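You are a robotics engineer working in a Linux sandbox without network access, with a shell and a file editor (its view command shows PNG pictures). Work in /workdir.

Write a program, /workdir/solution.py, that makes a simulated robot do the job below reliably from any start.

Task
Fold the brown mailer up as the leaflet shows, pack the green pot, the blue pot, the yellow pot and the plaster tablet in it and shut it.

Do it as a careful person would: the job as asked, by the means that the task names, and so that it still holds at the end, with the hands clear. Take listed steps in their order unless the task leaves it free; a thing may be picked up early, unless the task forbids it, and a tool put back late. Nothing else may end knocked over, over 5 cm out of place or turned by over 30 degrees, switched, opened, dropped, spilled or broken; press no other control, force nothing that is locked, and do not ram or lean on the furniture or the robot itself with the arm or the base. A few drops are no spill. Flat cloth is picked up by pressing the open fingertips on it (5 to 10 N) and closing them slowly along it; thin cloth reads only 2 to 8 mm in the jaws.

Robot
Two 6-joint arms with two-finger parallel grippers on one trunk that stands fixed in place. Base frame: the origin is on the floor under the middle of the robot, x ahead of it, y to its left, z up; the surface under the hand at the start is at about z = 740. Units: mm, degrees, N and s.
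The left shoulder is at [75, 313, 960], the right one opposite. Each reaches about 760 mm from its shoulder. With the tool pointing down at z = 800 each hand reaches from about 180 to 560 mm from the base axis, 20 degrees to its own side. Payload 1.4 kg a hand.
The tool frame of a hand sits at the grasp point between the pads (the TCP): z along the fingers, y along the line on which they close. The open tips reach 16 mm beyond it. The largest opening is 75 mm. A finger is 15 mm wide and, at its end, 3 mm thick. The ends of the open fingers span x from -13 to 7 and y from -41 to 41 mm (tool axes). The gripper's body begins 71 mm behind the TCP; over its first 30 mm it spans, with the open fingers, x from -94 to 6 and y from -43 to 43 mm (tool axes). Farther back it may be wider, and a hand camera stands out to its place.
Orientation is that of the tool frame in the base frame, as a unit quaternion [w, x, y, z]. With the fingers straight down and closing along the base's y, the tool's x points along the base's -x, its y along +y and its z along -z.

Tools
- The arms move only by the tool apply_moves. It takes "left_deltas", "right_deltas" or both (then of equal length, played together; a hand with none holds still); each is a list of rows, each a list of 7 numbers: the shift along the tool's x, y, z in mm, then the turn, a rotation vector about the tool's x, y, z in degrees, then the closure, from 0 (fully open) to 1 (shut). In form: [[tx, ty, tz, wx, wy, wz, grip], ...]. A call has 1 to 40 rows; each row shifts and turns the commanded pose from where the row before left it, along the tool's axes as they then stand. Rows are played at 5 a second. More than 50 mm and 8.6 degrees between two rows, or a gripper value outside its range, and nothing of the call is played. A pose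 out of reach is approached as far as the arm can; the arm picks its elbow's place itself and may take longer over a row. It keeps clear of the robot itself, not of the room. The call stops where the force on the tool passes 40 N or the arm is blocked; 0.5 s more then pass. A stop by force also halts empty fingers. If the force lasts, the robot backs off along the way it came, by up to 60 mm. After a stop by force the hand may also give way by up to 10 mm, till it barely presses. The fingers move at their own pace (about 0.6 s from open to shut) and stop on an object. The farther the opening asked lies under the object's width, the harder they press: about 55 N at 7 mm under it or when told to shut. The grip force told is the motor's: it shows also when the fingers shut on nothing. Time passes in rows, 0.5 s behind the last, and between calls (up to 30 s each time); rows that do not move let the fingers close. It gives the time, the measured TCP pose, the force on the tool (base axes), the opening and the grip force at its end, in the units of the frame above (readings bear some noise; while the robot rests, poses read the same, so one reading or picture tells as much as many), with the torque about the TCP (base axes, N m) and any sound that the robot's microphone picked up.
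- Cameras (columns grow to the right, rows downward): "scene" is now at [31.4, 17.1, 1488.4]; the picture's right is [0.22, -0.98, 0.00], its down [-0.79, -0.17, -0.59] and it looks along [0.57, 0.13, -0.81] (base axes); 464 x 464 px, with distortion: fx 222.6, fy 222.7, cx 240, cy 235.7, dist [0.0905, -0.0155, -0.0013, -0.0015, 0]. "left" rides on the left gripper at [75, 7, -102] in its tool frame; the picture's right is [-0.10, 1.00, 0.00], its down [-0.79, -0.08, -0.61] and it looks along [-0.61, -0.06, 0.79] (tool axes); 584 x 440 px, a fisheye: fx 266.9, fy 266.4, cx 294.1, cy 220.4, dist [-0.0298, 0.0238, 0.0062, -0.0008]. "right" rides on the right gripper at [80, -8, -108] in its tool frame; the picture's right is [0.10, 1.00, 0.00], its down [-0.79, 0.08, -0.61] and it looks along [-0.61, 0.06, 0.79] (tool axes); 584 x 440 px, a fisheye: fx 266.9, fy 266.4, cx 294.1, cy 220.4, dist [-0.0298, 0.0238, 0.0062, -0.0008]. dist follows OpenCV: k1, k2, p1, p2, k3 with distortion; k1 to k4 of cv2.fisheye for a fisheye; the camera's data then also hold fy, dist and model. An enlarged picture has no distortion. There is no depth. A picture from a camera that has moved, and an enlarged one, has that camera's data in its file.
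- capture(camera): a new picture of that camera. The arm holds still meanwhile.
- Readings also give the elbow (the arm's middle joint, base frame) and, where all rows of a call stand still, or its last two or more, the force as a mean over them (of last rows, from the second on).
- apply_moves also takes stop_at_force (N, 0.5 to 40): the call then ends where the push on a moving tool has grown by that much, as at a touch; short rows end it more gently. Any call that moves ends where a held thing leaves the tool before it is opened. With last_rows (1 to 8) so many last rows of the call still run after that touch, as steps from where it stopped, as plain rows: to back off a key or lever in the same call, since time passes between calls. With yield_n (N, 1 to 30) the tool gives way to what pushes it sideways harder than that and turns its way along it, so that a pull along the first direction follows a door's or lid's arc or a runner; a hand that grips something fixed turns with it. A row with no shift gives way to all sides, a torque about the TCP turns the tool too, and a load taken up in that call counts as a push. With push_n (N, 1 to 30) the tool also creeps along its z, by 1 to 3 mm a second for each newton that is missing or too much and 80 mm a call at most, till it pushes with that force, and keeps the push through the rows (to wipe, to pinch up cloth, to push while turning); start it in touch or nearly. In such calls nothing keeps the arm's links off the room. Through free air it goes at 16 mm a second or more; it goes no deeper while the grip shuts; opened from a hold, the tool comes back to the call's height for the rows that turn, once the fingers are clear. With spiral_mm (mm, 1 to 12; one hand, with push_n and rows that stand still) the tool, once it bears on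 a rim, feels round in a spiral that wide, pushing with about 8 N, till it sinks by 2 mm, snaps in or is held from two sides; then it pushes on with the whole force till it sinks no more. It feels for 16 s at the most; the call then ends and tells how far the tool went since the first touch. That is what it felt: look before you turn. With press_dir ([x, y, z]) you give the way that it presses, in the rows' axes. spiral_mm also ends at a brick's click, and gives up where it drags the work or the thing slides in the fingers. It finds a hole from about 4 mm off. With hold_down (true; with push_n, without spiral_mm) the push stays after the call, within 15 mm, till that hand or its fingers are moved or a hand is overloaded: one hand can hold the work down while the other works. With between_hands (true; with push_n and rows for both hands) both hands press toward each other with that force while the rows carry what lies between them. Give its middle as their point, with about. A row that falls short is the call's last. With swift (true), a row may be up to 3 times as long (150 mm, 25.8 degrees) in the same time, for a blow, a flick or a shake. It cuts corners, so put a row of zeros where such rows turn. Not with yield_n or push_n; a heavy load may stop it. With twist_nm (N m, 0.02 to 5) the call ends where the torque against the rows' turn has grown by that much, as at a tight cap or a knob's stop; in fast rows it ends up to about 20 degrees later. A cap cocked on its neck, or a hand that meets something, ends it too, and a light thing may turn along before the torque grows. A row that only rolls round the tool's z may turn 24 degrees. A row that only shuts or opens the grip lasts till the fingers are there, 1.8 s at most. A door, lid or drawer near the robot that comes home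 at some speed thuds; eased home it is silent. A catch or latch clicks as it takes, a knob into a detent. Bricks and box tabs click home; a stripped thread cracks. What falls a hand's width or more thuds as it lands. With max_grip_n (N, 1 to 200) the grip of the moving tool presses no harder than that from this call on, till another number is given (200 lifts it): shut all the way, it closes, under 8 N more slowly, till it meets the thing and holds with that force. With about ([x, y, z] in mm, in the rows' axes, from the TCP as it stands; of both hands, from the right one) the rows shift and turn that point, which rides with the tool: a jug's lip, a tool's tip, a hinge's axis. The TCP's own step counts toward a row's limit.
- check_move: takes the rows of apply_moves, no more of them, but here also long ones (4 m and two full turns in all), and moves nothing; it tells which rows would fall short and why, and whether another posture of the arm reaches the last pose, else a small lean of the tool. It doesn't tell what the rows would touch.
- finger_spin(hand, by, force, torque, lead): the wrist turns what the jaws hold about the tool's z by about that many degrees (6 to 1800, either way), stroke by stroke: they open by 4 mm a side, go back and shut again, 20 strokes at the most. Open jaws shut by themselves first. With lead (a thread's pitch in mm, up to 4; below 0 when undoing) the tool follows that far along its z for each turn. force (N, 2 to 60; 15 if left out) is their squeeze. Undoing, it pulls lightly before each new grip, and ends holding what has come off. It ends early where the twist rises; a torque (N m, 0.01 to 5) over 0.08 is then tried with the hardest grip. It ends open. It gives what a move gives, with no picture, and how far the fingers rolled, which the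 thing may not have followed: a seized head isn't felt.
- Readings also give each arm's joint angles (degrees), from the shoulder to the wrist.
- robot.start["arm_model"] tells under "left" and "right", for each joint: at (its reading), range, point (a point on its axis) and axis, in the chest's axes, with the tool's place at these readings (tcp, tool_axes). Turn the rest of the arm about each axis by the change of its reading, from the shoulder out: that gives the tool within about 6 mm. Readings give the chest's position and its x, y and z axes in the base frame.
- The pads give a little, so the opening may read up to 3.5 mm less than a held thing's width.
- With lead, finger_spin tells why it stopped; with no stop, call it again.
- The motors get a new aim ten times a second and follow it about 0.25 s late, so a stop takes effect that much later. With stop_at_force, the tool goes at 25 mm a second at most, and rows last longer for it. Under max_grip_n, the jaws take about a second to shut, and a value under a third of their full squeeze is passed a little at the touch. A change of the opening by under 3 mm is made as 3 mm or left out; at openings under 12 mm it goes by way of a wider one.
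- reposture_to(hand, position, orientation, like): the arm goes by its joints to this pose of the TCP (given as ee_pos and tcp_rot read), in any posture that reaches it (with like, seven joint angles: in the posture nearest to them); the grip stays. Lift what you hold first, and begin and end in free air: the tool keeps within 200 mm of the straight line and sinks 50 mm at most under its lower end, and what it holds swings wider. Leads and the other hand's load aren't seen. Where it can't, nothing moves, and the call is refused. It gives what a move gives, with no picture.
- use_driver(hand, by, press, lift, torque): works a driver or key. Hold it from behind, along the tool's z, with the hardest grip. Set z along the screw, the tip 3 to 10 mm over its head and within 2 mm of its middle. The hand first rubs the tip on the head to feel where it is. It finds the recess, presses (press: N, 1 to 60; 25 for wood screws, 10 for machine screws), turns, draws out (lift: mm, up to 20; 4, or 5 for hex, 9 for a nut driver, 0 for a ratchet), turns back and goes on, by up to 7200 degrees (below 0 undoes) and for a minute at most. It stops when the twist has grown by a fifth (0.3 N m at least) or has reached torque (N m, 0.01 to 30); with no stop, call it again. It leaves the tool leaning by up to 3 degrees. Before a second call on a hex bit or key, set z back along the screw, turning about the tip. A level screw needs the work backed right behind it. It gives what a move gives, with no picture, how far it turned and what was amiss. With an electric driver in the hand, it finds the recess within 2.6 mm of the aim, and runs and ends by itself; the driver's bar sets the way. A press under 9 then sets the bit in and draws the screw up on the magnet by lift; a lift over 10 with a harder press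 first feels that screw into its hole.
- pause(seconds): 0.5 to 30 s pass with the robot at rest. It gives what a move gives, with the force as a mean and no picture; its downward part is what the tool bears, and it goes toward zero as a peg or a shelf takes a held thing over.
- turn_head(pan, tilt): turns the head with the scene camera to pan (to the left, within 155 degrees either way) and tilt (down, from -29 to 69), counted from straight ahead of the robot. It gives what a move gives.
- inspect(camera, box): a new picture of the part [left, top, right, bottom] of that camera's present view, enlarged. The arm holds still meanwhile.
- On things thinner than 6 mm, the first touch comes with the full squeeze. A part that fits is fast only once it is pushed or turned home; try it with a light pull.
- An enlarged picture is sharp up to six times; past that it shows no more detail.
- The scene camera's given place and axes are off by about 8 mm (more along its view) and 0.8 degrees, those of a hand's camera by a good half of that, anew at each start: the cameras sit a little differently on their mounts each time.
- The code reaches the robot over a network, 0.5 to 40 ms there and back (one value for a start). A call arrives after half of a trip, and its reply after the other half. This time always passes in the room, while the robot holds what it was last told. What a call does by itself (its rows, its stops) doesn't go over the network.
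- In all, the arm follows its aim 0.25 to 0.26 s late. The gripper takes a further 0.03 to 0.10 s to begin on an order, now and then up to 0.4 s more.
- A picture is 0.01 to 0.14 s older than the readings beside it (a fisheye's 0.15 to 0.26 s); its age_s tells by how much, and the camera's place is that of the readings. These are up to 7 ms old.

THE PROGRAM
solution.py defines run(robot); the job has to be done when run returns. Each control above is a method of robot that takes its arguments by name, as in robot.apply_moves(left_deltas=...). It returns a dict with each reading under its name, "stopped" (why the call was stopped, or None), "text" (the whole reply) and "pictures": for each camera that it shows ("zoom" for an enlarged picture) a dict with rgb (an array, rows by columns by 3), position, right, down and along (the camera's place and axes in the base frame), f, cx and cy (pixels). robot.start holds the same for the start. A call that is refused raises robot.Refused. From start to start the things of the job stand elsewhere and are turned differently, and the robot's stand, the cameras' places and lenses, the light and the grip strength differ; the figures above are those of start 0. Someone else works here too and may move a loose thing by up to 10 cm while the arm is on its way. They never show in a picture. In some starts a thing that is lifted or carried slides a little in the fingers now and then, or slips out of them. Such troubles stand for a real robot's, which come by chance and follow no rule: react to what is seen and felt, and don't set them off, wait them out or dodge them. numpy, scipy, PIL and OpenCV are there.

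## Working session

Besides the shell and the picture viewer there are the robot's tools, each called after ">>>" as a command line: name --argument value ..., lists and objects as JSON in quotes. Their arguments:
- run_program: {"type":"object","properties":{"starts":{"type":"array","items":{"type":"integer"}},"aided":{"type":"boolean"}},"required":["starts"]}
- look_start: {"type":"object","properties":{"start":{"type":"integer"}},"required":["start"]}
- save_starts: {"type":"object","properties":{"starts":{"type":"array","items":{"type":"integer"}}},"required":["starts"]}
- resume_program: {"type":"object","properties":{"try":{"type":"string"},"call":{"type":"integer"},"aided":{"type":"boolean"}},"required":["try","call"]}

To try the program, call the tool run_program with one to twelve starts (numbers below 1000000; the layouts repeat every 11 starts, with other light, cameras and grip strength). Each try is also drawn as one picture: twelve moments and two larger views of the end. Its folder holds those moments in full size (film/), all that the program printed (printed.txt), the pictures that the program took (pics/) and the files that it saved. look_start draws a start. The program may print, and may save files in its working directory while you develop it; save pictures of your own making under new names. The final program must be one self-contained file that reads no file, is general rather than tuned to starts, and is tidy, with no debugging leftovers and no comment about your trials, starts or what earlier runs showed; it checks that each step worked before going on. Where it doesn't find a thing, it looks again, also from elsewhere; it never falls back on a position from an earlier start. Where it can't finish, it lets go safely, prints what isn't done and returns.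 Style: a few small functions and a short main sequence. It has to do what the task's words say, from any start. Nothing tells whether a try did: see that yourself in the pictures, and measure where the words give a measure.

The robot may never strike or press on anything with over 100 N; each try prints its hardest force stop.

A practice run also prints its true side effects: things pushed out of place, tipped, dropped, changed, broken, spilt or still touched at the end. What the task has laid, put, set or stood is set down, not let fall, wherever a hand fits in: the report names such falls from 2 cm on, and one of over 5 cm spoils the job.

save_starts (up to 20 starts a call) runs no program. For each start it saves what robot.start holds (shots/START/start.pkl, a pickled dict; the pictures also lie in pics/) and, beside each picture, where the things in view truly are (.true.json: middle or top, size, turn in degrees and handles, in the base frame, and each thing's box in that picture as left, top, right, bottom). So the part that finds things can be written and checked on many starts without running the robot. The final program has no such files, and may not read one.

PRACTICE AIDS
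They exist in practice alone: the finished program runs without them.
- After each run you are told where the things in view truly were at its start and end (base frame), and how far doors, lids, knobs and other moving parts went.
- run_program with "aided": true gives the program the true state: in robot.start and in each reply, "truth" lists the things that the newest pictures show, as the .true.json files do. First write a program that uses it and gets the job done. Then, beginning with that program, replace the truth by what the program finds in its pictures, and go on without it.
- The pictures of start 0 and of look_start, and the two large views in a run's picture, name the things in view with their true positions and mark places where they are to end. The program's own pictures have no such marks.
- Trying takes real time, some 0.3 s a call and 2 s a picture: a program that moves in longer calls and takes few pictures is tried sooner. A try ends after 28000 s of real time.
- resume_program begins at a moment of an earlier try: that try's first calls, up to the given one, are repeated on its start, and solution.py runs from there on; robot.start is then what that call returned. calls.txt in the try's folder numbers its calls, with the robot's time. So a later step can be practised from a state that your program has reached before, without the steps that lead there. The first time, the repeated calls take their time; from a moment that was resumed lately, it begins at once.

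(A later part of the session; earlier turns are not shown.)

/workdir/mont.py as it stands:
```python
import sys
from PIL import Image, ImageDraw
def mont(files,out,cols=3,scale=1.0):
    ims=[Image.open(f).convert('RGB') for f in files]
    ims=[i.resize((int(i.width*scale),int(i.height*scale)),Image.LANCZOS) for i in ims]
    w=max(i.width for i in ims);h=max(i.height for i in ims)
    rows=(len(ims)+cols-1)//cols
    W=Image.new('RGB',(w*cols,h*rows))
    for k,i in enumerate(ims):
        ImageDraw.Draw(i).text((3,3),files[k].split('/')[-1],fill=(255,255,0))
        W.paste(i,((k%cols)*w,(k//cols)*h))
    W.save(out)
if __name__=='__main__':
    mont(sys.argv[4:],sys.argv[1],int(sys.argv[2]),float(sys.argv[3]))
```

View /workdir/m.png

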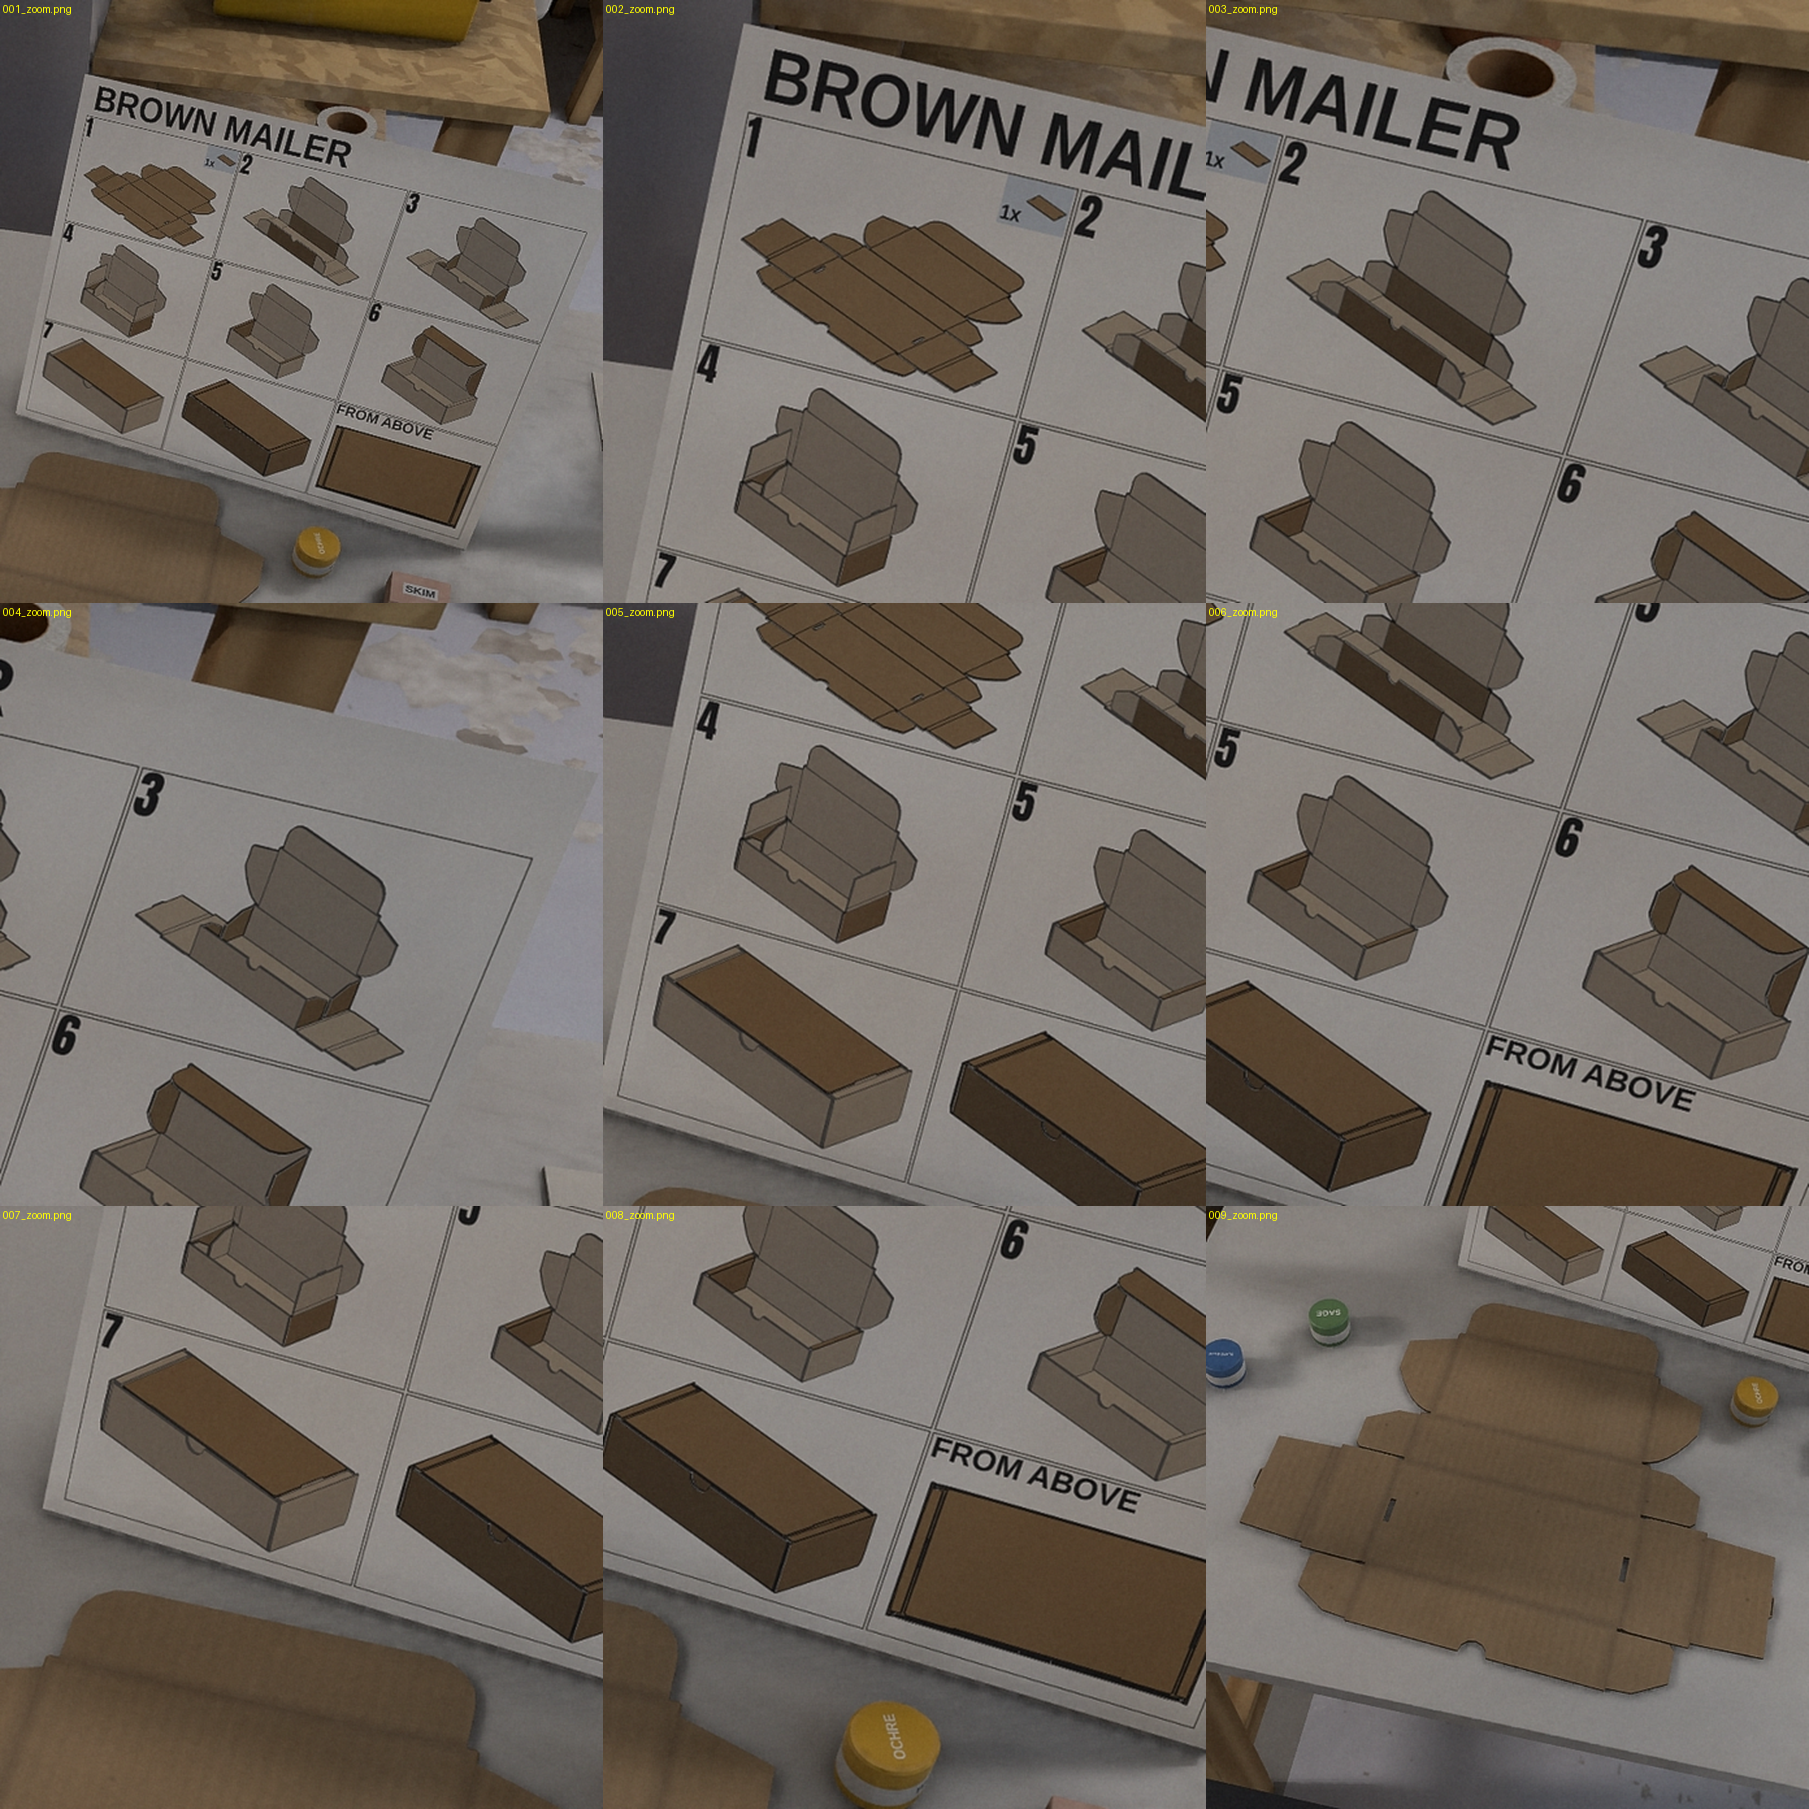

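```bash
cd /workdir; python3 -c "
import json,pickle,numpy as np
from collections import defaultdict
D=defaultdict(list)
for i in range(11):
    T={}
    for c in ['scene','left','right']:
        for t in json.load(open(f'shots/{i}/pics/000_{c}.true.json'))['things']: T[t['name']]=t
    ins=T['brown mailer inside']; m=T['brown mailer']
    print(i,ins, m['centre'], m['yaw'])
    yaw=np.radians(ins['yaw']); 
    ex=np.array([np.cos(yaw),np.sin(yaw),0])
    if ex[1]>0: ex=-ex
    ey=np.array([-ex[1],ex[0],0]); R=np.array([ex,ey,[0,0,1]])
    o=np.array(ins['top']); o[2]=740
    for n,t in T.items():
        if 'pivot' in t:
            D[n].append(np.r_[R@(t['centre']-o),R@(t['pivot']-o),R@t['axis'],R@(np.array(t.get('handles',[t['centre']])[0])-o),t['shut_open'],t['now']])
    D['m'].append(R@(m['centre']-o))
np.set_printoptions(precision=1,suppress=True,linewidth=200)
for n,v in D.items(): print(n,len(v),np.mean(v,0))
print(np.array(D['m']))
"

```

```text
0 {'name': 'brown mailer inside', 'top': [420.0, 60.0, 743.0], 'size': [162.0, 71.0], 'yaw': -94.0} [416.0, 61.0, 741.0] -94.0
1 {'name': 'brown mailer inside', 'top': [441.0, 119.0, 743.0], 'size': [162.0, 71.0], 'yaw': -81.0} [437.0, 119.0, 741.0] -81.0
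2 {'name': 'brown mailer inside', 'top': [439.0, 68.0, 743.0], 'size': [162.0, 71.0], 'yaw': -69.0} [436.0, 67.0, 741.0] -69.0
3 {'name': 'brown mailer inside', 'top': [542.0, 142.0, 743.0], 'size': [162.0, 71.0], 'yaw': 94.0} [546.0, 142.0, 741.0] 94.0
4 {'name': 'brown mailer inside', 'top': [494.0, 79.0, 743.0], 'size': [162.0, 71.0], 'yaw': -116.0} [490.0, 81.0, 741.0] -116.0
5 {'name': 'brown mailer inside', 'top': [445.0, -25.0, 743.0], 'size': [162.0, 71.0], 'yaw': -90.0} [441.0, -25.0, 741.0] -90.0
6 {'name': 'brown mailer inside', 'top': [404.0, -28.0, 743.0], 'size': [162.0, 71.0], 'yaw': -118.0} [400.0, -26.0, 741.0] -118.0
7 {'name': 'brown mailer inside', 'top': [479.0, 57.0, 743.0], 'size': [162.0, 71.0], 'yaw': 135.0} [482.0, 59.0, 741.0] 135.0
8 {'name': 'brown mailer inside', 'top': [365.0, 92.0, 743.0], 'size': [162.0, 71.0], 'yaw': -127.0} [362.0, 94.0, 741.0] -127.0
9 {'name': 'brown mailer inside', 'top': [378.0, 131.0, 743.0], 'size': [162.0, 71.0], 'yaw': -73.0} [374.0, 130.0, 741.0] -73.0
10 {'name': 'brown mailer inside', 'top': [553.0, -8.0, 743.0], 'size': [162.0, 71.0], 'yaw': 61.0} [557.0, -10.0, 741.0] 61.0
brown mailer left inner wall 7 [-185.7   -4.     1.  -161.1   -3.9    1.     0.     1.     0.  -203.3   -3.9    1.    90.     0.     0. ]
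brown mailer right inner wall 6 [124.   -3.    1.  107.5  -3.    1.   -0.   -0.7   0.  135.7  -3.    1.   90.    0.    0. ]
brown mailer left wall top 7 [-157.6   -4.1    1.  -154.4   -4.     1.     0.     1.     0.  -157.6   -4.1    1.    90.     0.     0. ]
brown mailer left front ear 7 [-121.1  -77.3    1.   -99.8  -79.4    1.     0.     1.     0.  -136.9  -73.4    1.    90.     0.     0. ]
m 11 [-0.1 -1.8  1. ]
brown mailer left outer wall 6 [-129.2   -3.9    1.  -103.3   -4.     1.     0.     1.     0.  -129.2   -3.9    1.    90.     0.     0. ]
brown mailer front wall 6 [  0.  -78.4   1.   -0.  -53.2   1.   -1.    0.    0.    0.  -78.4   1.   90.    0.    0. ]
brown mailer left back ear 5 [-72.6  41.2   1.  -59.8  42.9   1.    0.    0.6   0.  -82.1  39.5   1.   90.    0.    0. ]
brown mailer right front ear 6 [120.9 -77.2   1.   99.6 -79.6   1.   -0.   -1.    0.  137.  -73.6   1.   90.    0.    0. ]
brown mailer left lid wing 3 [ 36.9 -47.6   1.   31.1 -46.7   1.   -0.   -0.3   0.   42.3 -51.4   1.   90.    0.    0. ]
brown mailer back wall 6 [ 0.1  0.1  1.   0.2 -0.1  1.   0.  -0.   0.   0.1  0.1  1.  90.   0.   0. ]
brown mailer right outer wall 8 [64.6 -2.3  1.  51.9 -2.2  1.  -0.  -0.5  0.  64.6 -2.3  1.  90.   0.   0. ]
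brown mailer right lid wing 4 [-54.7 -71.9   1.  -45.5 -70.8   1.    0.    0.5   0.  -62.7 -77.3   1.   90.    0.    0. ]
brown mailer tuck flap 3 [   0.9 -212.9    1.     0.7 -190.4    1.    -1.    -0.     0.     1.  -226.7    1.    90.     0.     0. ]
brown mailer lid 3 [   0.9 -143.5    1.     0.5  -96.3    1.    -1.    -0.     0.     0.9 -143.5    1.    90.     0.     0. ]
brown mailer right back ear 5 [-23.9 -13.8   1.  -19.7 -14.2   1.    0.    0.2   0.  -26.9 -13.    1.   90.    0.    0. ]
brown mailer right wall top 5 [95.  -3.   1.  92.9 -2.7  1.  -0.  -0.6  0.  95.  -3.   1.  90.   0.   0. ]
[[-0.7 -4.1  1. ]
 [-0.6 -4.   1. ]
 [-0.1 -3.2  1. ]
 [ 0.3  4.   1. ]
 [-0.  -4.5  1. ]
 [-0.  -4.   1. ]
 [ 0.1 -4.5  1. ]
 [ 0.7  3.5  1. ]
 [ 0.2 -3.6  1. ]
 [-0.2 -4.1  1. ]
 [-0.2  4.5  1. ]]
```

View /workdir/runs/002_start0/film.png

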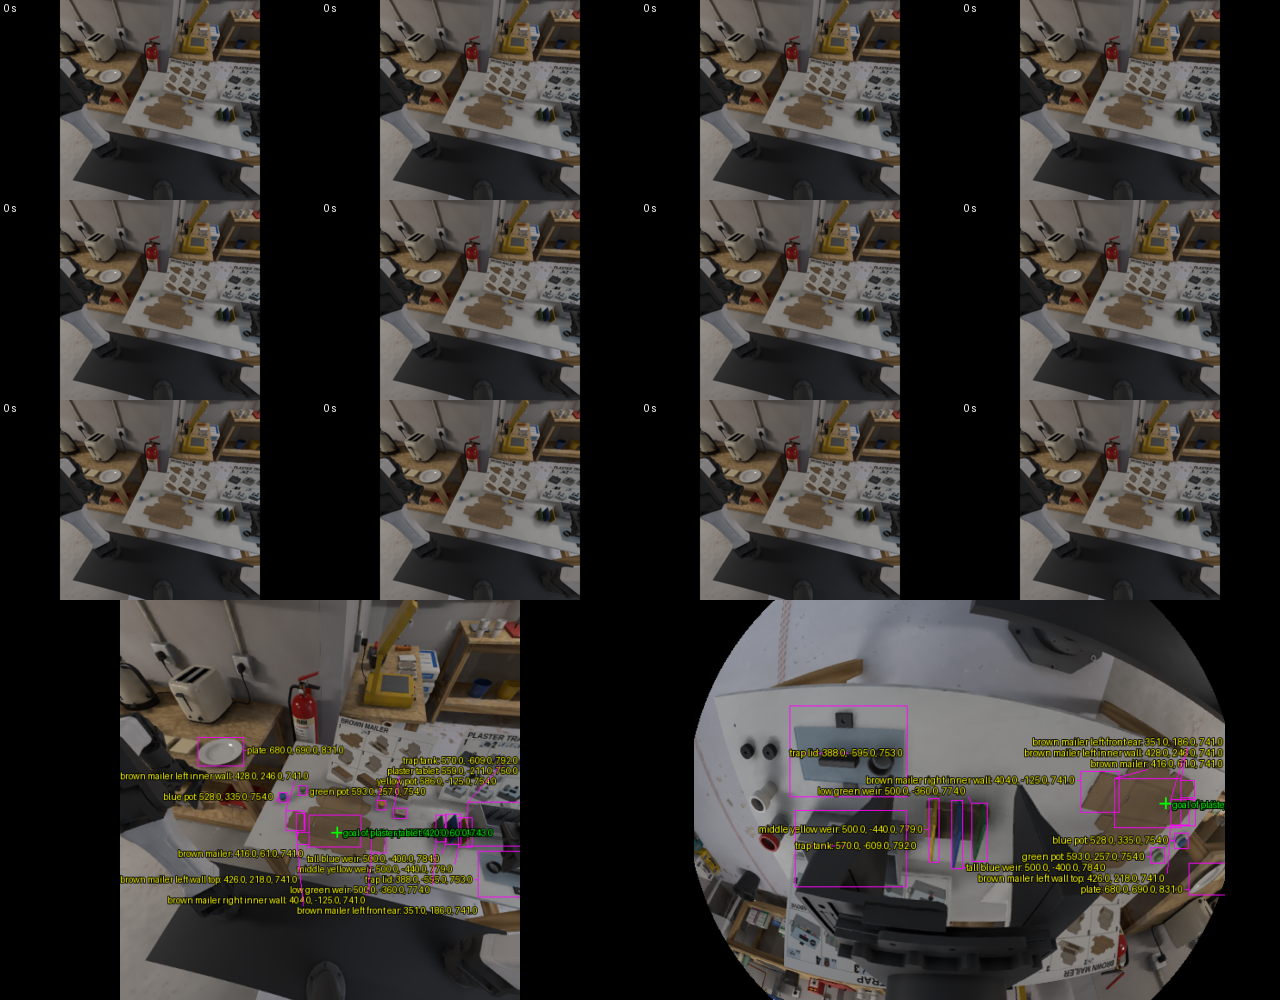

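```bash
cd /workdir; python3 -c "
import json,pickle,numpy as np
from collections import defaultdict
D=defaultdict(list)
for i in range(11):
    T={}
    for c in ['scene','left','right']:
        for t in json.load(open(f'shots/{i}/pics/000_{c}.true.json'))['things']: T[t['name']]=t
    ins=T['brown mailer inside']; m=T['brown mailer']
    yaw=np.radians(ins['yaw']); 
    ex=np.array([np.cos(yaw),np.sin(yaw),0])
    ey=np.array([-ex[1],ex[0],0]); R=np.array([ex,ey,[0,0,1]])
    o=np.array(m['centre']); o[2]=740
    for n,t in T.items():
        if 'pivot' in t:
            D[n].append(np.r_[R@(t['centre']-o),R@(t['pivot']-o),R@t['axis'],R@(np.array(t.get('handles',[t['centre']])[0])-o),t['shut_open'],t['now']])
    print(i,[(n[:5],np.round((R@(np.array(T[n]['centre'])-o))[:2]).tolist()) for n in ['green pot','blue pot','yellow pot','plaster tablet']])
np.set_printoptions(precision=1,suppress=True,linewidth=200)
for n,v in sorted(D.items()): print(n[13:].ljust(18),len(v),np.mean(v,0))
"
cat > solution.py <<'EOF'
import numpy as np
from PIL import Image
def run(robot):
    print(robot.start['arm_model'])
    for b in ([185,230,245,290],[255,250,315,310],[215,205,275,265],[250,210,310,270],[205,250,265,310]):
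        r=robot.inspect(camera='scene',box=b)
    r=robot.inspect(camera='scene',box=[185,200,315,320])
    print([m for m in dir(robot) if not m.startswith('_')])
EOF
```

```text
0 [('green', [-208.0, 163.0]), ('blue ', [-281.0, 93.0]), ('yello', [174.0, 183.0]), ('plast', [261.0, 162.0])]
1 [('green', [-233.0, 269.0]), ('blue ', [-282.0, 13.0]), ('yello', [256.0, 139.0]), ('plast', [264.0, 7.0])]
2 [('green', [-272.0, 4.0]), ('blue ', [-153.0, 216.0]), ('yello', [314.0, -18.0]), ('plast', [206.0, -182.0])]
3 [('green', [194.0, -121.0]), ('blue ', [233.0, -8.0]), ('yello', [-285.0, 81.0]), ('plast', [-402.0, -16.0])]
4 [('green', [-214.0, 88.0]), ('blue ', [-271.0, -122.0]), ('yello', [192.0, 101.0]), ('plast', [289.0, 165.0])]
5 [('green', [-243.0, 74.0]), ('blue ', [-271.0, 174.0]), ('yello', [239.0, 189.0]), ('plast', [277.0, -6.0])]
6 [('green', [-233.0, -183.0]), ('blue ', [-365.0, -12.0]), ('yello', [358.0, 74.0]), ('plast', [176.0, 123.0])]
7 [('green', [110.0, -150.0]), ('blue ', [18.0, -220.0]), ('yello', [-177.0, 312.0]), ('plast', [-283.0, 190.0])]
8 [('green', [-106.0, -190.0]), ('blue ', [-181.0, -97.0]), ('yello', [149.0, 397.0]), ('plast', [260.0, 165.0])]
9 [('green', [-266.0, -20.0]), ('blue ', [-252.0, 120.0]), ('yello', [330.0, -166.0]), ('plast', [219.0, -106.0])]
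10 [('green', [179.0, 219.0]), ('blue ', [91.0, 302.0]), ('yello', [-283.0, -49.0]), ('plast', [-276.0, 55.0])]
back wall          6 [-0.3 74.4  1.   0.1 48.8  1.   1.  -0.   0.  -0.3 74.4  1.  90.   0.   0. ]
front wall         6 [  0.2 -74.4   1.    0.1 -49.2   1.   -1.    0.    0.    0.2 -74.4   1.   90.    0.    0. ]
left back ear      5 [-120.9   72.8    1.   -99.6   75.     1.     0.     1.     0.  -137.    69.     1.    90.     0.     0. ]
left front ear     7 [-120.9  -73.3    1.   -99.6  -75.4    1.     0.     1.     0.  -136.7  -69.4    1.    90.     0.     0. ]
left inner wall    7 [-185.5    0.1    1.  -160.9    0.1    1.     0.     1.     0.  -203.     0.1    1.    90.     0.     0. ]
left lid wing      3 [-110.5  147.5    1.   -92.2  145.4    1.    -0.     1.     0.  -126.1  158.1    1.    90.     0.     0. ]
left outer wall    6 [-129.1    0.     1.  -103.2   -0.1    1.     0.     1.     0.  -129.1    0.     1.    90.     0.     0. ]
left wall top      7 [-157.4   -0.1    1.  -154.2    0.     1.     0.     1.     0.  -157.4   -0.1    1.    90.     0.     0. ]
lid                3 [ -0.6 147.5   1.   -0.2 100.3   1.    1.    0.    0.   -0.6 147.5   1.   90.    0.    0. ]
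right back ear     5 [120.8  73.3   1.   99.9  75.4   1.    0.   -1.    0.  136.6  69.7   1.   90.    0.    0. ]
right front ear    6 [120.9 -73.3   1.   99.7 -75.6   1.   -0.   -1.    0.  137.  -69.6   1.   90.    0.    0. ]
right inner wall   6 [186.2   0.3   1.  161.5   0.    1.    0.   -1.    0.  203.6   0.2   1.   90.    0.    0. ]
right lid wing     4 [109.7 148.4   1.   91.4 146.1   1.    0.   -1.    0.  125.4 158.5   1.   90.    0.    0. ]
right outer wall   8 [128.9  -0.    1.  103.5  -0.1   1.   -0.   -1.    0.  128.9  -0.    1.   90.    0.    0. ]
right wall top     5 [158.2   0.    1.  154.7   0.1   1.    0.   -1.    0.  158.2   0.    1.   90.    0.    0. ]
tuck flap          3 [ -0.6 216.9   1.   -0.4 194.4   1.    1.    0.    0.   -0.8 230.7   1.   90.    0.    0. ]
```

>>> run_program --starts '[0]'

```text
start 0: the program ran to its end; ended at 0 s after 6 calls; force stops 0; side effects: none; picture: runs/003_start0/film.png
truly, at the start (base frame, mm): brown mailer middle [416.0, 61.0, 741.0], turned -94.0 degrees; green pot middle [593.0, 257.0, 754.0], turned 108.0 degrees; brown mailer inside top [420.0, 60.0, 743.0], turned -94.0 degrees; blue pot middle [528.0, 335.0, 754.0], turned 101.0 degrees; yellow pot middle [586.0, -125.0, 754.0], turned 15.0 degrees; plaster tablet middle [559.0, -211.0, 750.0], turned -95.0 degrees; tall blue weir middle [500.0, -400.0, 784.0], turned -90.0 degrees; middle yellow weir middle [500.0, -440.0, 779.0], turned -90.0 degrees; trap lid middle [388.0, -595.0, 753.0], turned -90.0 degrees; low green weir middle [500.0, -360.0, 774.0], turned -90.0 degrees; trap tank middle [570.0, -609.0, 792.0], turned -90.0 degrees; brown mailer left inner wall middle [428.0, 246.0, 741.0], turned to 0.0 degrees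 (shut 90.0, open 0.0); brown mailer right inner wall middle [404.0, -125.0, 741.0], turned to 0.0 degrees (shut 90.0, open 0.0); brown mailer left wall top middle [426.0, 218.0, 741.0], turned to 0.0 degrees (shut 90.0, open 0.0); plate middle [680.0, 690.0, 831.0], turned 90.0 degrees; brown mailer left front ear middle [351.0, 186.0, 741.0], turned to -0.0 degrees (shut 90.0, open 0.0)
truly, at the end (base frame, mm): brown mailer middle [416.0, 61.0, 741.0], turned -94.0 degrees; green pot middle [593.0, 257.0, 754.0], turned 108.0 degrees; brown mailer inside top [420.0, 60.0, 743.0], turned -94.0 degrees; blue pot middle [528.0, 335.0, 754.0], turned 101.0 degrees; yellow pot middle [586.0, -125.0, 754.0], turned 15.0 degrees; plaster tablet middle [559.0, -211.0, 750.0], turned -95.0 degrees; tall blue weir middle [500.0, -400.0, 784.0], turned -90.0 degrees; middle yellow weir middle [500.0, -440.0, 779.0], turned -90.0 degrees; trap lid middle [388.0, -595.0, 753.0], turned -90.0 degrees; low green weir middle [500.0, -360.0, 774.0], turned -90.0 degrees; trap tank middle [570.0, -609.0, 792.0], turned -90.0 degrees; brown mailer left inner wall middle [428.0, 246.0, 741.0], turned to 0.0 degrees (shut 90.0, open 0.0); brown mailer right inner wall middle [404.0, -125.0, 741.0], turned to 0.0 degrees (shut 90.0, open 0.0); brown mailer left wall top middle [426.0, 218.0, 741.0], turned to 0.0 degrees (shut 90.0, open 0.0); plate middle [680.0, 690.0, 831.0], turned 90.0 degrees; brown mailer left front ear middle [351.0, 186.0, 741.0], turned to -0.0 degrees (shut 90.0, open 0.0)
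truly, parts that move: brown mailer left inner wall turns from 90 (shut) to 0 (open) degrees: 0 at the start, 0 to 0 on the way, 0 at the end; brown mailer right inner wall turns from 90 (shut) to 0 (open) degrees: 0 at the start, 0 to 0 on the way, 0 at the end; brown mailer left wall top turns from 90 (shut) to 0 (open) degrees: 0 at the start, 0 to 0 on the way, 0 at the end; brown mailer left front ear turns from 90 (shut) to 0 (open) degrees: -0 at the start, -0 to -0 on the way, -0 at the end
{'left': {'at': [-42.02, 23.56, 0.0, 82.16, 73.58, 90.66, -41.82], 'range': [[-148.0, 173.0], [-88.0, 118.0], [0.0, 0.0], [2.0, 175.0], [-88.0, 88.0], [2.0, 178.0], [-118.0, 118.0]], 'point': [[60.0, 300.0, -40.9], [74.9, 313.4, 0.0], [74.9, 313.4, 0.0], [153.3, 384.0, 242.0], [340.6, 552.7, 233.3], [370.6, 579.8, 159.8], [341.3, 554.0, 124.0]], 'axis': [[0.0, 0.0, -1.0], [-0.6693, 0.743, 0.0], [0.0, 0.0, 0.0], [-0.6693, 0.743, 0.0], [-0.6693, 0.743, 0.0], [0.7429, 0.6693, 0.0122], [-0.0014, -0.0167, 0.9999]], 'slides': [False, False, False, False, False, False, False], 'tcp': [297.5, 556.0, -7.0], 'tool_axes': [[-1.0, -0.0035, -0.0014], [-0.0035, 0.9999, 0.0167], [0.0014, 0.0167, -0.9999]]}, 'right': {'at': [-27.12, 6.06, 0.0, 99.67, 74.52, 90.61, -26.98], 'range': [[-148.0, 173.0], [-88.0, 118.0], [0.0, 0.0], [2.0, 175.0], [-88.0, 88.0], [2.0, 178.0], [-118.0, 118.0]], 'point': [[60.0, -300.0, -40.9], [77.8, -309.1, 0.0], [77.8, -309.1, 0.0], [102.6, -321.8, 262.5], [327.0, -436.7, 253.8], [361.9, -454.6, 179.6], [326.4, -436.8, 144.5]], 'axis': [[0.0, 0.0, 1.0], [0.4558, 0.8901, 0.0], [0.0, 0.0, 0.0], [0.4558, 0.8901, 0.0], [0.4558, 0.8901, 0.0], [-0.8901, 0.4558, 0.0045], [-0.0089, -0.0074, -0.9999]], 'slides': [False, False, False, False, False, False, False], 'tcp': [281.2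, -437.7, 13.9], 'tool_axes': [[-1.0, 0.0024, 0.0089], [0.0023, 1.0, -0.0074], [-0.0089, -0.0074, -0.9999]]}}
['Refused', 'start']
```

```bash
cd /workdir; cat > rect.py <<'EOF'
import json,numpy as np,cv2
from PIL import Image
def load(p):
    d=json.load(open(p+'.json')); d['rgb']=np.array(Image.open(p+'.png').convert('RGB')); return d
def project(c,P):
    P=np.asarray(P,float); v=P-np.array(c['position']); x=v@np.array(c['right']); y=v@np.array(c['down']); z=v@np.array(c['along'])
    m=c.get('model'); 
    if m=='fisheye':
        r=np.hypot(x,y)+1e-9; th=np.arctan2(r,z); k=c['dist']; t=th*(1+k[0]*th**2+k[1]*th**4+k[2]*th**6+k[3]*th**8); a=x/r*t; b=y/r*t
    else:
        a=x/z;b=y/z
        if m=='radial':
            k1,k2,p1,p2,k3=c['dist']; r2=a*a+b*b; s=1+k1*r2+k2*r2**2+k3*r2**3
            a,b=a*s+2*p1*a*b+p2*(r2+2*a*a), b*s+p1*(r2+2*b*b)+2*p2*a*b
    return np.stack([c['cx']+c['f']*a,c['cy']+c.get('fy',c['f'])*b],-1)
def ortho(c,o,yaw,xr,yr,s,z=743):
    xs=np.arange(xr[0],xr[1],1/s); ys=np.arange(yr[1],yr[0],-1/s); X,Y=np.meshgrid(xs,ys)
    a=np.radians(yaw); P=np.stack([o[0]+X*np.cos(a)-Y*np.sin(a),o[1]+X*np.sin(a)+Y*np.cos(a),0*X+z],-1)
    uv=project(c,P).astype(np.float32)-0.5
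    return cv2.remap(c['rgb'],uv[...,0],uv[...,1],cv2.INTER_CUBIC)
EOF
python3 -c "
from rect import *
im=None
for k in [6,1,2,3,4,5]:
    c=load(f'runs/003_start0/pics/00{k}_zoom')
    o=ortho(c,(416,61),-94,(-240,240),(-130,260),3.5)
    m=cv2.erode((o.sum(2)>0).astype(np.uint8),np.ones((9,9)))>0
    if im is None: im=o
    else: im[m]=o[m]
im=np.clip(im*1.6,0,255).astype(np.uint8)
for x in range(-240,240,20):
    cv2.line(im,(int((x+240)*3.5),0),(int((x+240)*3.5),12),(255,0,0),1); cv2.putText(im,str(x),(int((x+240)*3.5)-12,26),0,0.4,(255,0,0))
for y in range(-120,260,20):
    cv2.line(im,(0,int((260-y)*3.5)),(12,int((260-y)*3.5)),(255,0,0),1); cv2.putText(im,str(y),(14,int((260-y)*3.5)+4),0,0.4,(255,0,0))
Image.fromarray(im).save('m.png')
"
```

```text
(no output)
```

View /workdir/m.png

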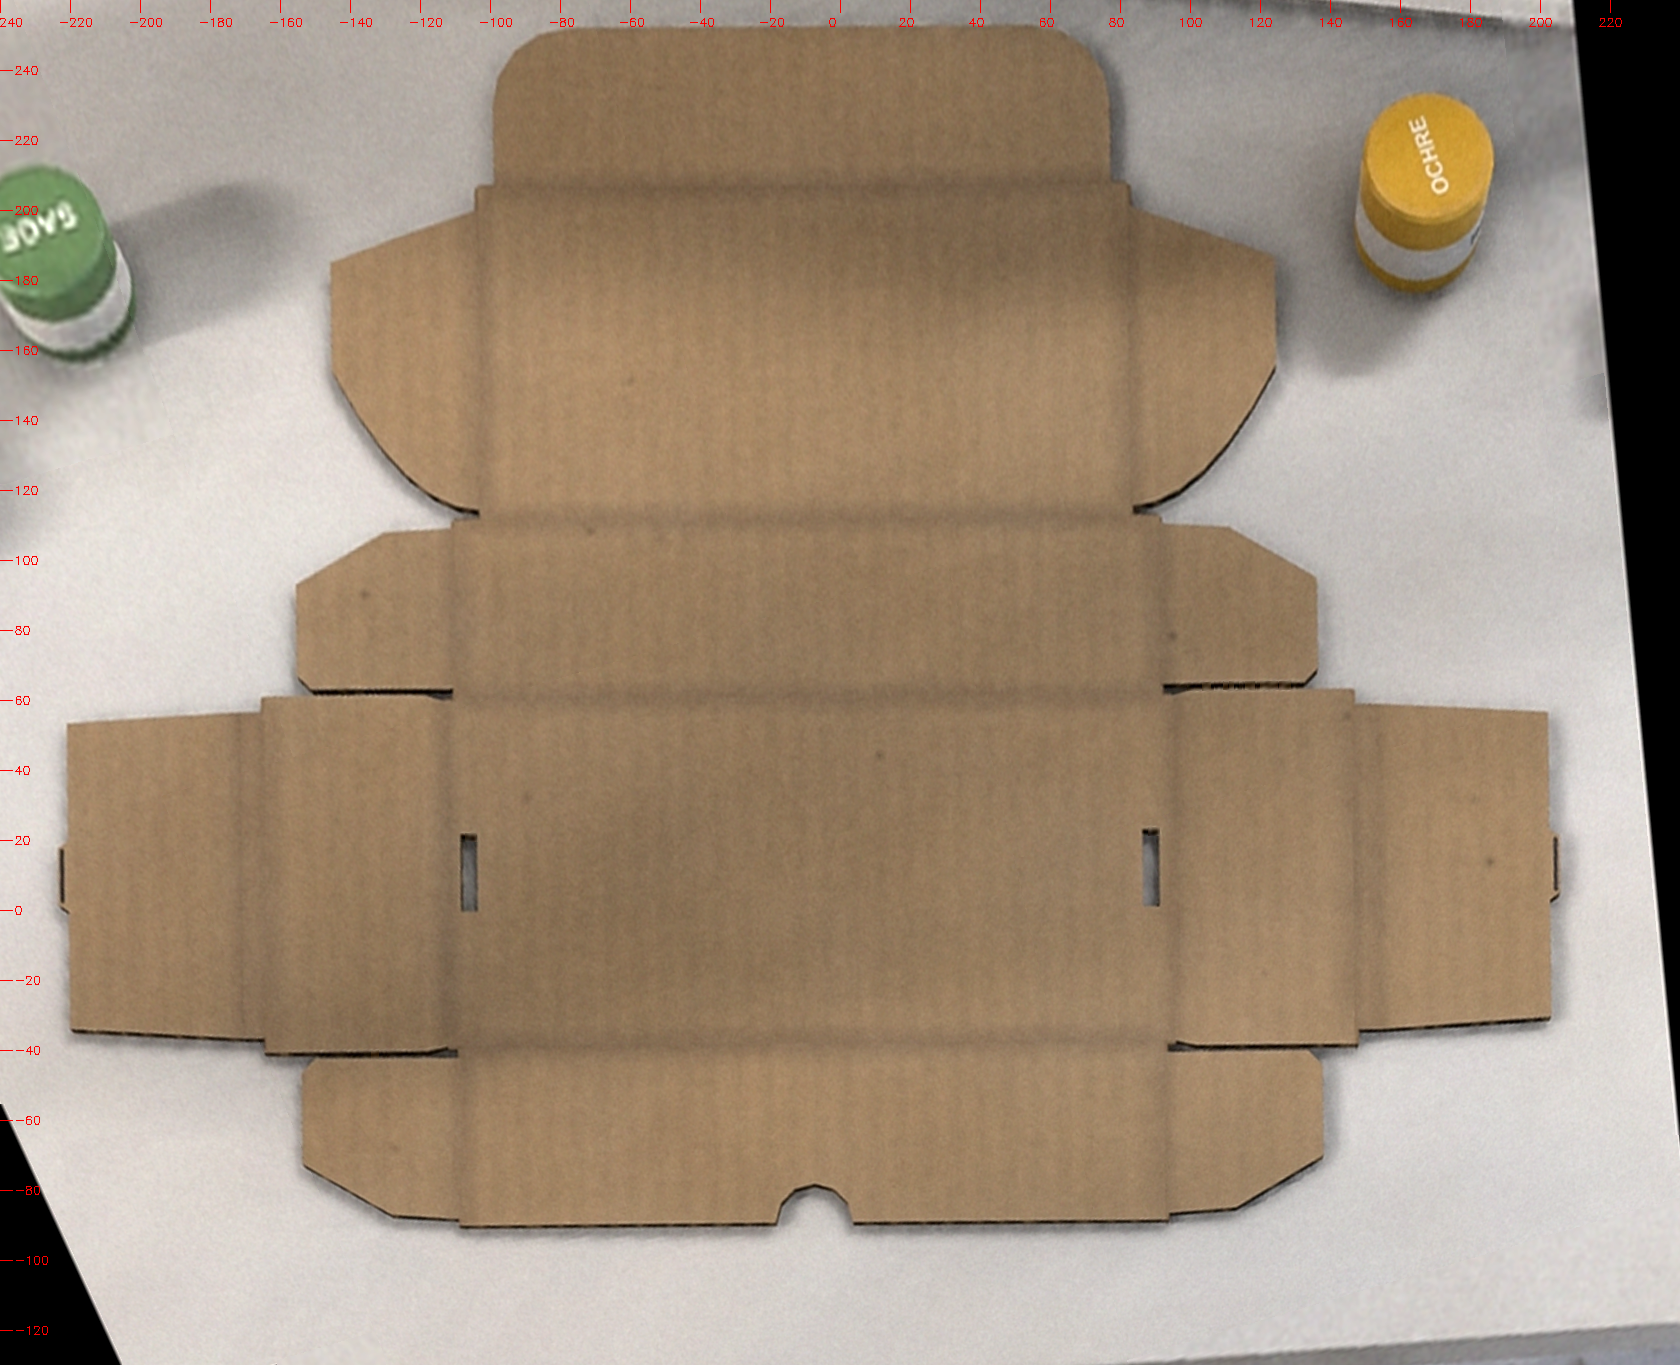

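```bash
cd /workdir
cat > lib.py <<'EOF'
import numpy as np, time, pickle, os
from scipy.spatial.transform import Rotation as Ro
np.set_printoptions(precision=1,suppress=True,linewidth=200)
def quat(q): return Ro.from_quat([q[1],q[2],q[3],q[0]]).as_matrix()
def rv(v): return Ro.from_rotvec(np.radians(v)).as_matrix()
def logr(R): return np.degrees(Ro.from_matrix(R).as_rotvec())
DOWN=np.diag([-1.,1,-1])
class Bot:
    def __init__(s,robot):
        s.r=robot; s.last=robot.start
        s.p={h:np.array(s.last[h+'_ee_pos'],float) for h in ('left','right')}
        s.R={h:quat(s.last[h+'_tcp_rot']) for h in s.p}
        s.g={h:0. for h in s.p}
    def pos(s,h): return np.array(s.last[h+'_ee_pos'])
    def rot(s,h): return quat(s.last[h+'_tcp_rot'])
    def rows(s,h,way,step=40,astep=7):
        p,R=s.p[h],s.R[h]; out=[]
        for q,Q,g in way:
            n=int(max(1,np.ceil(np.linalg.norm(q-p)/step),np.ceil(np.linalg.norm(logr(R.T@Q))/astep)))
            w=logr(R.T@Q)/n; d=(q-p)/n
            for i in range(n):
                out.append([*(R.T@d),*w,g]); R=R@rv(w)
            p=q
        return out,p,R
    def go(s,h,p=None,R=None,g=None,step=40,**kw):
        p=s.p[h] if p is None else np.array(p,float); R=s.R[h] if R is None else R; g=s.g[h] if g is None else g
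        rows,s.p[h],s.R[h]=s.rows(h,[(p,R,g)],step); s.g[h]=g
        for i in range(0,len(rows),40):
            s.last=s.r.apply_moves(**{h+'_deltas':[[float(x) for x in r] for r in rows[i:i+40]]},**kw)
        s.show(h)
        return s.last
    def show(s,h):
        l=s.last
        print(h,'t',l['clock'],'cmd',s.p[h],'err',s.pos(h)-s.p[h],logr(s.rot(h)@s.R[h].T),'F',np.array(l[h+'_ft_force']),'w',l[h+'_grip_width'],'q',l[h+'_joint angles'],l['stopped'] or '')
EOF
cat > solution.py <<'EOF'
import sys,os; sys.path.insert(0,'/workdir')
print(os.getcwd())
from lib import *
def run(robot):
    b=Bot(robot)
    t=time.time()
    r=b.go('right',[380,-60,860],DOWN); print(r['text'],list(r['pictures']),time.time()-t)
    r=b.go('right'); r=b.go('right');r=b.go('right')
    r=b.go('right',[390,-60,860]);r=b.go('right',[400,-60,860]);r=b.go('right',[390,-60,860]);r=b.go('right',[380,-60,860])
    r=b.go('right',[380,-60,850]);r=b.go('right',[380,-60,840]);r=b.go('right',[380,-60,850]);r=b.go('right',[380,-60,860])
    r=b.go('left',[380,260,900],rv([-60,0,0])@rv([0,0,90])@DOWN)
    print(time.time()-t)
    robot.capture(camera='scene');robot.capture(camera='left');robot.capture(camera='right')
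    print(time.time()-t)
EOF
```

```text
(no output)
```

>>> run_program --starts '[0]' --aided true

```text
start 0: the program ran to its end; ended at 12 s after 16 calls; force stops 0; side effects: none; picture: runs/004_start0/film.png
truly, at the start (base frame, mm): brown mailer middle [416.0, 61.0, 741.0], turned -94.0 degrees; green pot middle [593.0, 257.0, 754.0], turned 108.0 degrees; brown mailer inside top [420.0, 60.0, 743.0], turned -94.0 degrees; blue pot middle [528.0, 335.0, 754.0], turned 101.0 degrees; yellow pot middle [586.0, -125.0, 754.0], turned 15.0 degrees; plaster tablet middle [559.0, -211.0, 750.0], turned -95.0 degrees; tall blue weir middle [500.0, -400.0, 784.0], turned -90.0 degrees; middle yellow weir middle [500.0, -440.0, 779.0], turned -90.0 degrees; trap lid middle [388.0, -595.0, 753.0], turned -90.0 degrees; low green weir middle [500.0, -360.0, 774.0], turned -90.0 degrees; trap tank middle [570.0, -609.0, 792.0], turned -90.0 degrees; brown mailer left inner wall middle [428.0, 246.0, 741.0], turned to 0.0 degrees (shut 90.0, open 0.0); brown mailer right inner wall middle [404.0, -125.0, 741.0], turned to 0.0 degrees (shut 90.0, open 0.0); brown mailer left wall top middle [426.0, 218.0, 741.0], turned to 0.0 degrees (shut 90.0, open 0.0); plate middle [680.0, 690.0, 831.0], turned 90.0 degrees; brown mailer left front ear middle [351.0, 186.0, 741.0], turned to -0.0 degrees (shut 90.0, open 0.0)
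truly, at the end (base frame, mm): brown mailer middle [416.0, 61.0, 741.0], turned -94.0 degrees; green pot middle [593.0, 257.0, 754.0], turned 108.0 degrees; brown mailer inside top [420.0, 60.0, 743.0], turned -94.0 degrees; blue pot middle [528.0, 335.0, 754.0], turned 101.0 degrees; yellow pot middle [586.0, -125.0, 754.0], turned 15.0 degrees; plaster tablet middle [559.0, -211.0, 750.0], turned -95.0 degrees; brown mailer right outer wall middle [407.0, -68.0, 741.0], turned to -0.0 degrees (shut 90.0, open 0.0); brown mailer right wall top middle [406.0, -97.0, 741.0], turned to 0.0 degrees (shut 90.0, open 0.0); brown mailer right front ear middle [335.0, -55.0, 741.0], turned to -0.0 degrees (shut 90.0, open 0.0); brown mailer right inner wall middle [404.0, -125.0, 741.0], turned to 0.0 degrees (shut 90.0, open 0.0); brown mailer right back ear middle [481.0, -65.0, 741.0], turned to 0.0 degrees (shut 90.0, open 0.0); brown mailer front wall middle [342.0, 66.0, 741.0], turned to 0.0 degrees (shut 90.0, open 0.0); brown mailer back wall middle [490.0, 56.0, 741.0], turned to -0.0 degrees (shut 90.0, open 0.0); brown mailer right lid wing middle [556.0, -59.0, 741.0], turned to 0.0 degrees (shut 90.0, open 0.0); brown mailer lid middle [563.0, 51.0, 741.0], turned to -0.0 degrees (shut 90.0, open 0.0); brown mailer left front ear middle [351.0, 186.0, 741.0], turned to -0.0 degrees (shut 90.0, open 0.0)
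truly, parts that move: brown mailer left inner wall turns from 90 (shut) to 0 (open) degrees: 0 at the start, 0 to 0 on the way, 0 at the end; brown mailer right inner wall turns from 90 (shut) to 0 (open) degrees: 0 at the start, 0 to 0 on the way, 0 at the end; brown mailer left wall top turns from 90 (shut) to 0 (open) degrees: 0 at the start, 0 to 0 on the way, 0 at the end; brown mailer left front ear turns from 90 (shut) to 0 (open) degrees: -0 at the start, -0 to -0 on the way, -0 at the end; brown mailer right outer wall turns from 90 (shut) to 0 (open) degrees: -0 at the start, -0 to -0 on the way, -0 at the end; brown mailer right wall top turns from 90 (shut) to 0 (open) degrees: 0 at the start, 0 to 0 on the way, 0 at the end; brown mailer right front ear turns from 90 (shut) to 0 (open) degrees: -0 at the start, -0 to -0 on the way, -0 at the end; brown mailer right back ear turns from 90 (shut) to 0 (open) degrees: 0 at the start, 0 to 0 on the way, 0 at the end
ot: [0.001, -0.002, 1.0, 0.009]
left_ft_force: [0.2, 0.0, 0.7]
left_wrist_torque: [0.0, 0.01, 0.03]
left_grip_width: 75.0
left_finger_force: 0.1
left_joint angles: [-42.0, 23.6, 0.0, 82.2, 73.6, 90.7, -41.8]
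left_elbow: [153.2, 384.1, 1202.0]
right_ee_pos: [380.0, -60.6, 862.9]
right_tcp_rot: [0.002, 0.0, 1.0, 0.004]
right_ft_force: [-9.2, -6.5, -1.5]
right_wrist_torque: [0.06, -0.05, 0.05]
right_grip_width: 75.0
right_finger_force: 0.1
right_joint angles: [33.2, 39.7, 0.0, 77.7, 62.1, 89.6, 33.2]
right_elbow: [218.0, -196.9, 1163.2]
right joints allow a turn about the tool's z of: [80.0, -160.0]
chest position: [-0.2, 0.0, 959.8]
chest axes: [[1.0, 0.0, 0.0], [0.0, 1.0, 0.0], [0.0, 0.0, 1.0]]
head pan, tilt: [12.5, 54.0] [] 3.9085800647735596
right t 3.5 cmd [380. -60. 860.] err [ 0.  -0.3  3.1] [ 0.6 -0.2 -0. ] F [-5.4 -3.6 -0.5] w 75.0 q [33.2, 39.7, 0.0, 77.7, 62.1, 89.6, 33.2] 
right t 4.2 cmd [380. -60. 860.] err [ 0.1 -0.3  3.1] [ 0.6 -0.2 -0. ] F [-5.7 -5.  -1. ] w 75.0 q [33.2, 39.7, 0.0, 77.7, 62.1, 89.6, 33.2] 
right t 5.0 cmd [380. -60. 860.] err [ 0.1 -0.3  3.1] [ 0.6 -0.2 -0. ] F [-6.4 -4.1 -0.3] w 75.0 q [33.2, 39.7, 0.0, 77.7, 62.1, 89.6, 33.2] 
right t 5.7 cmd [390. -60. 860.] err [-2.   1.7  3.1] [ 0.5  0.  -0.1] F [-6.5 -4.4 -0.7] w 75.0 q [32.9, 41.7, 0.0, 74.3, 63.7, 89.6, 33.0] 
right t 6.4 cmd [400. -60. 860.] err [-2.3  1.7  3.4] [ 0.5 -0.1 -0.2] F [-7.4 -3.6 -0.4] w 75.0 q [32.2, 43.7, 0.0, 70.9, 65.1, 89.6, 32.4] 
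right t 7.2 cmd [390. -60. 860.] err [-1.2 -1.6 -5.6] [-0.3  1.1 -0.1] F [7.7 4.5 0. ] w 75.0 q [32.4, 43.6, 0.0, 73.4, 64.2, 89.6, 32.5] 
right t 7.9 cmd [380. -60. 860.] err [ 0.6 -1.9 -4. ] [-0.2  1.  -0.1] F [ 6.2  4.3 -0.5] w 75.0 q [33.0, 41.5, 0.0, 76.6, 62.9, 89.6, 33.1] 
right t 8.7 cmd [380. -60. 850.] err [ 0.4 -1.7 -1.2] [-0.   0.7 -0.1] F [4.6 1.9 0.6] w 75.0 q [33.0, 41.5, 0.0, 78.1, 60.9, 89.6, 33.1] 
right t 9.4 cmd [380. -60. 840.] err [ 2.2 -0.7  4.3] [ 0.5  0.  -0.1] F [ 2.1 -0.1  1.5] w 75.0 q [33.0, 41.6, 0.0, 79.0, 59.2, 89.6, 33.1] 
right t 10.1 cmd [380. -60. 850.] err [-1.9 -1.9 -4.3] [-0.2  0.9 -0.1] F [-5.7 -4.2 -1.3] w 75.0 q [33.2, 41.6, 0.0, 78.8, 60.5, 89.6, 33.2] 
right t 10.8 cmd [380. -60. 860.] err [-1.7 -1.9 -7.7] [-0.3  1.1 -0.1] F [-1.1 -0.8 -2.6] w 75.0 q [33.2, 41.5, 0.0, 77.4, 62.2, 89.6, 33.2] 
left t 12.4 cmd [380. 260. 900.] err [-62.1 215.1  39.4] [ 35.3 -33.7 -59.3] F [-3.9 -2.1 -0.4] w 75.0 q [-35.2, 33.8, 0.0, 74.6, 87.4, 84.5, -13.7] 
16.687506675720215
20.428364753723145
```

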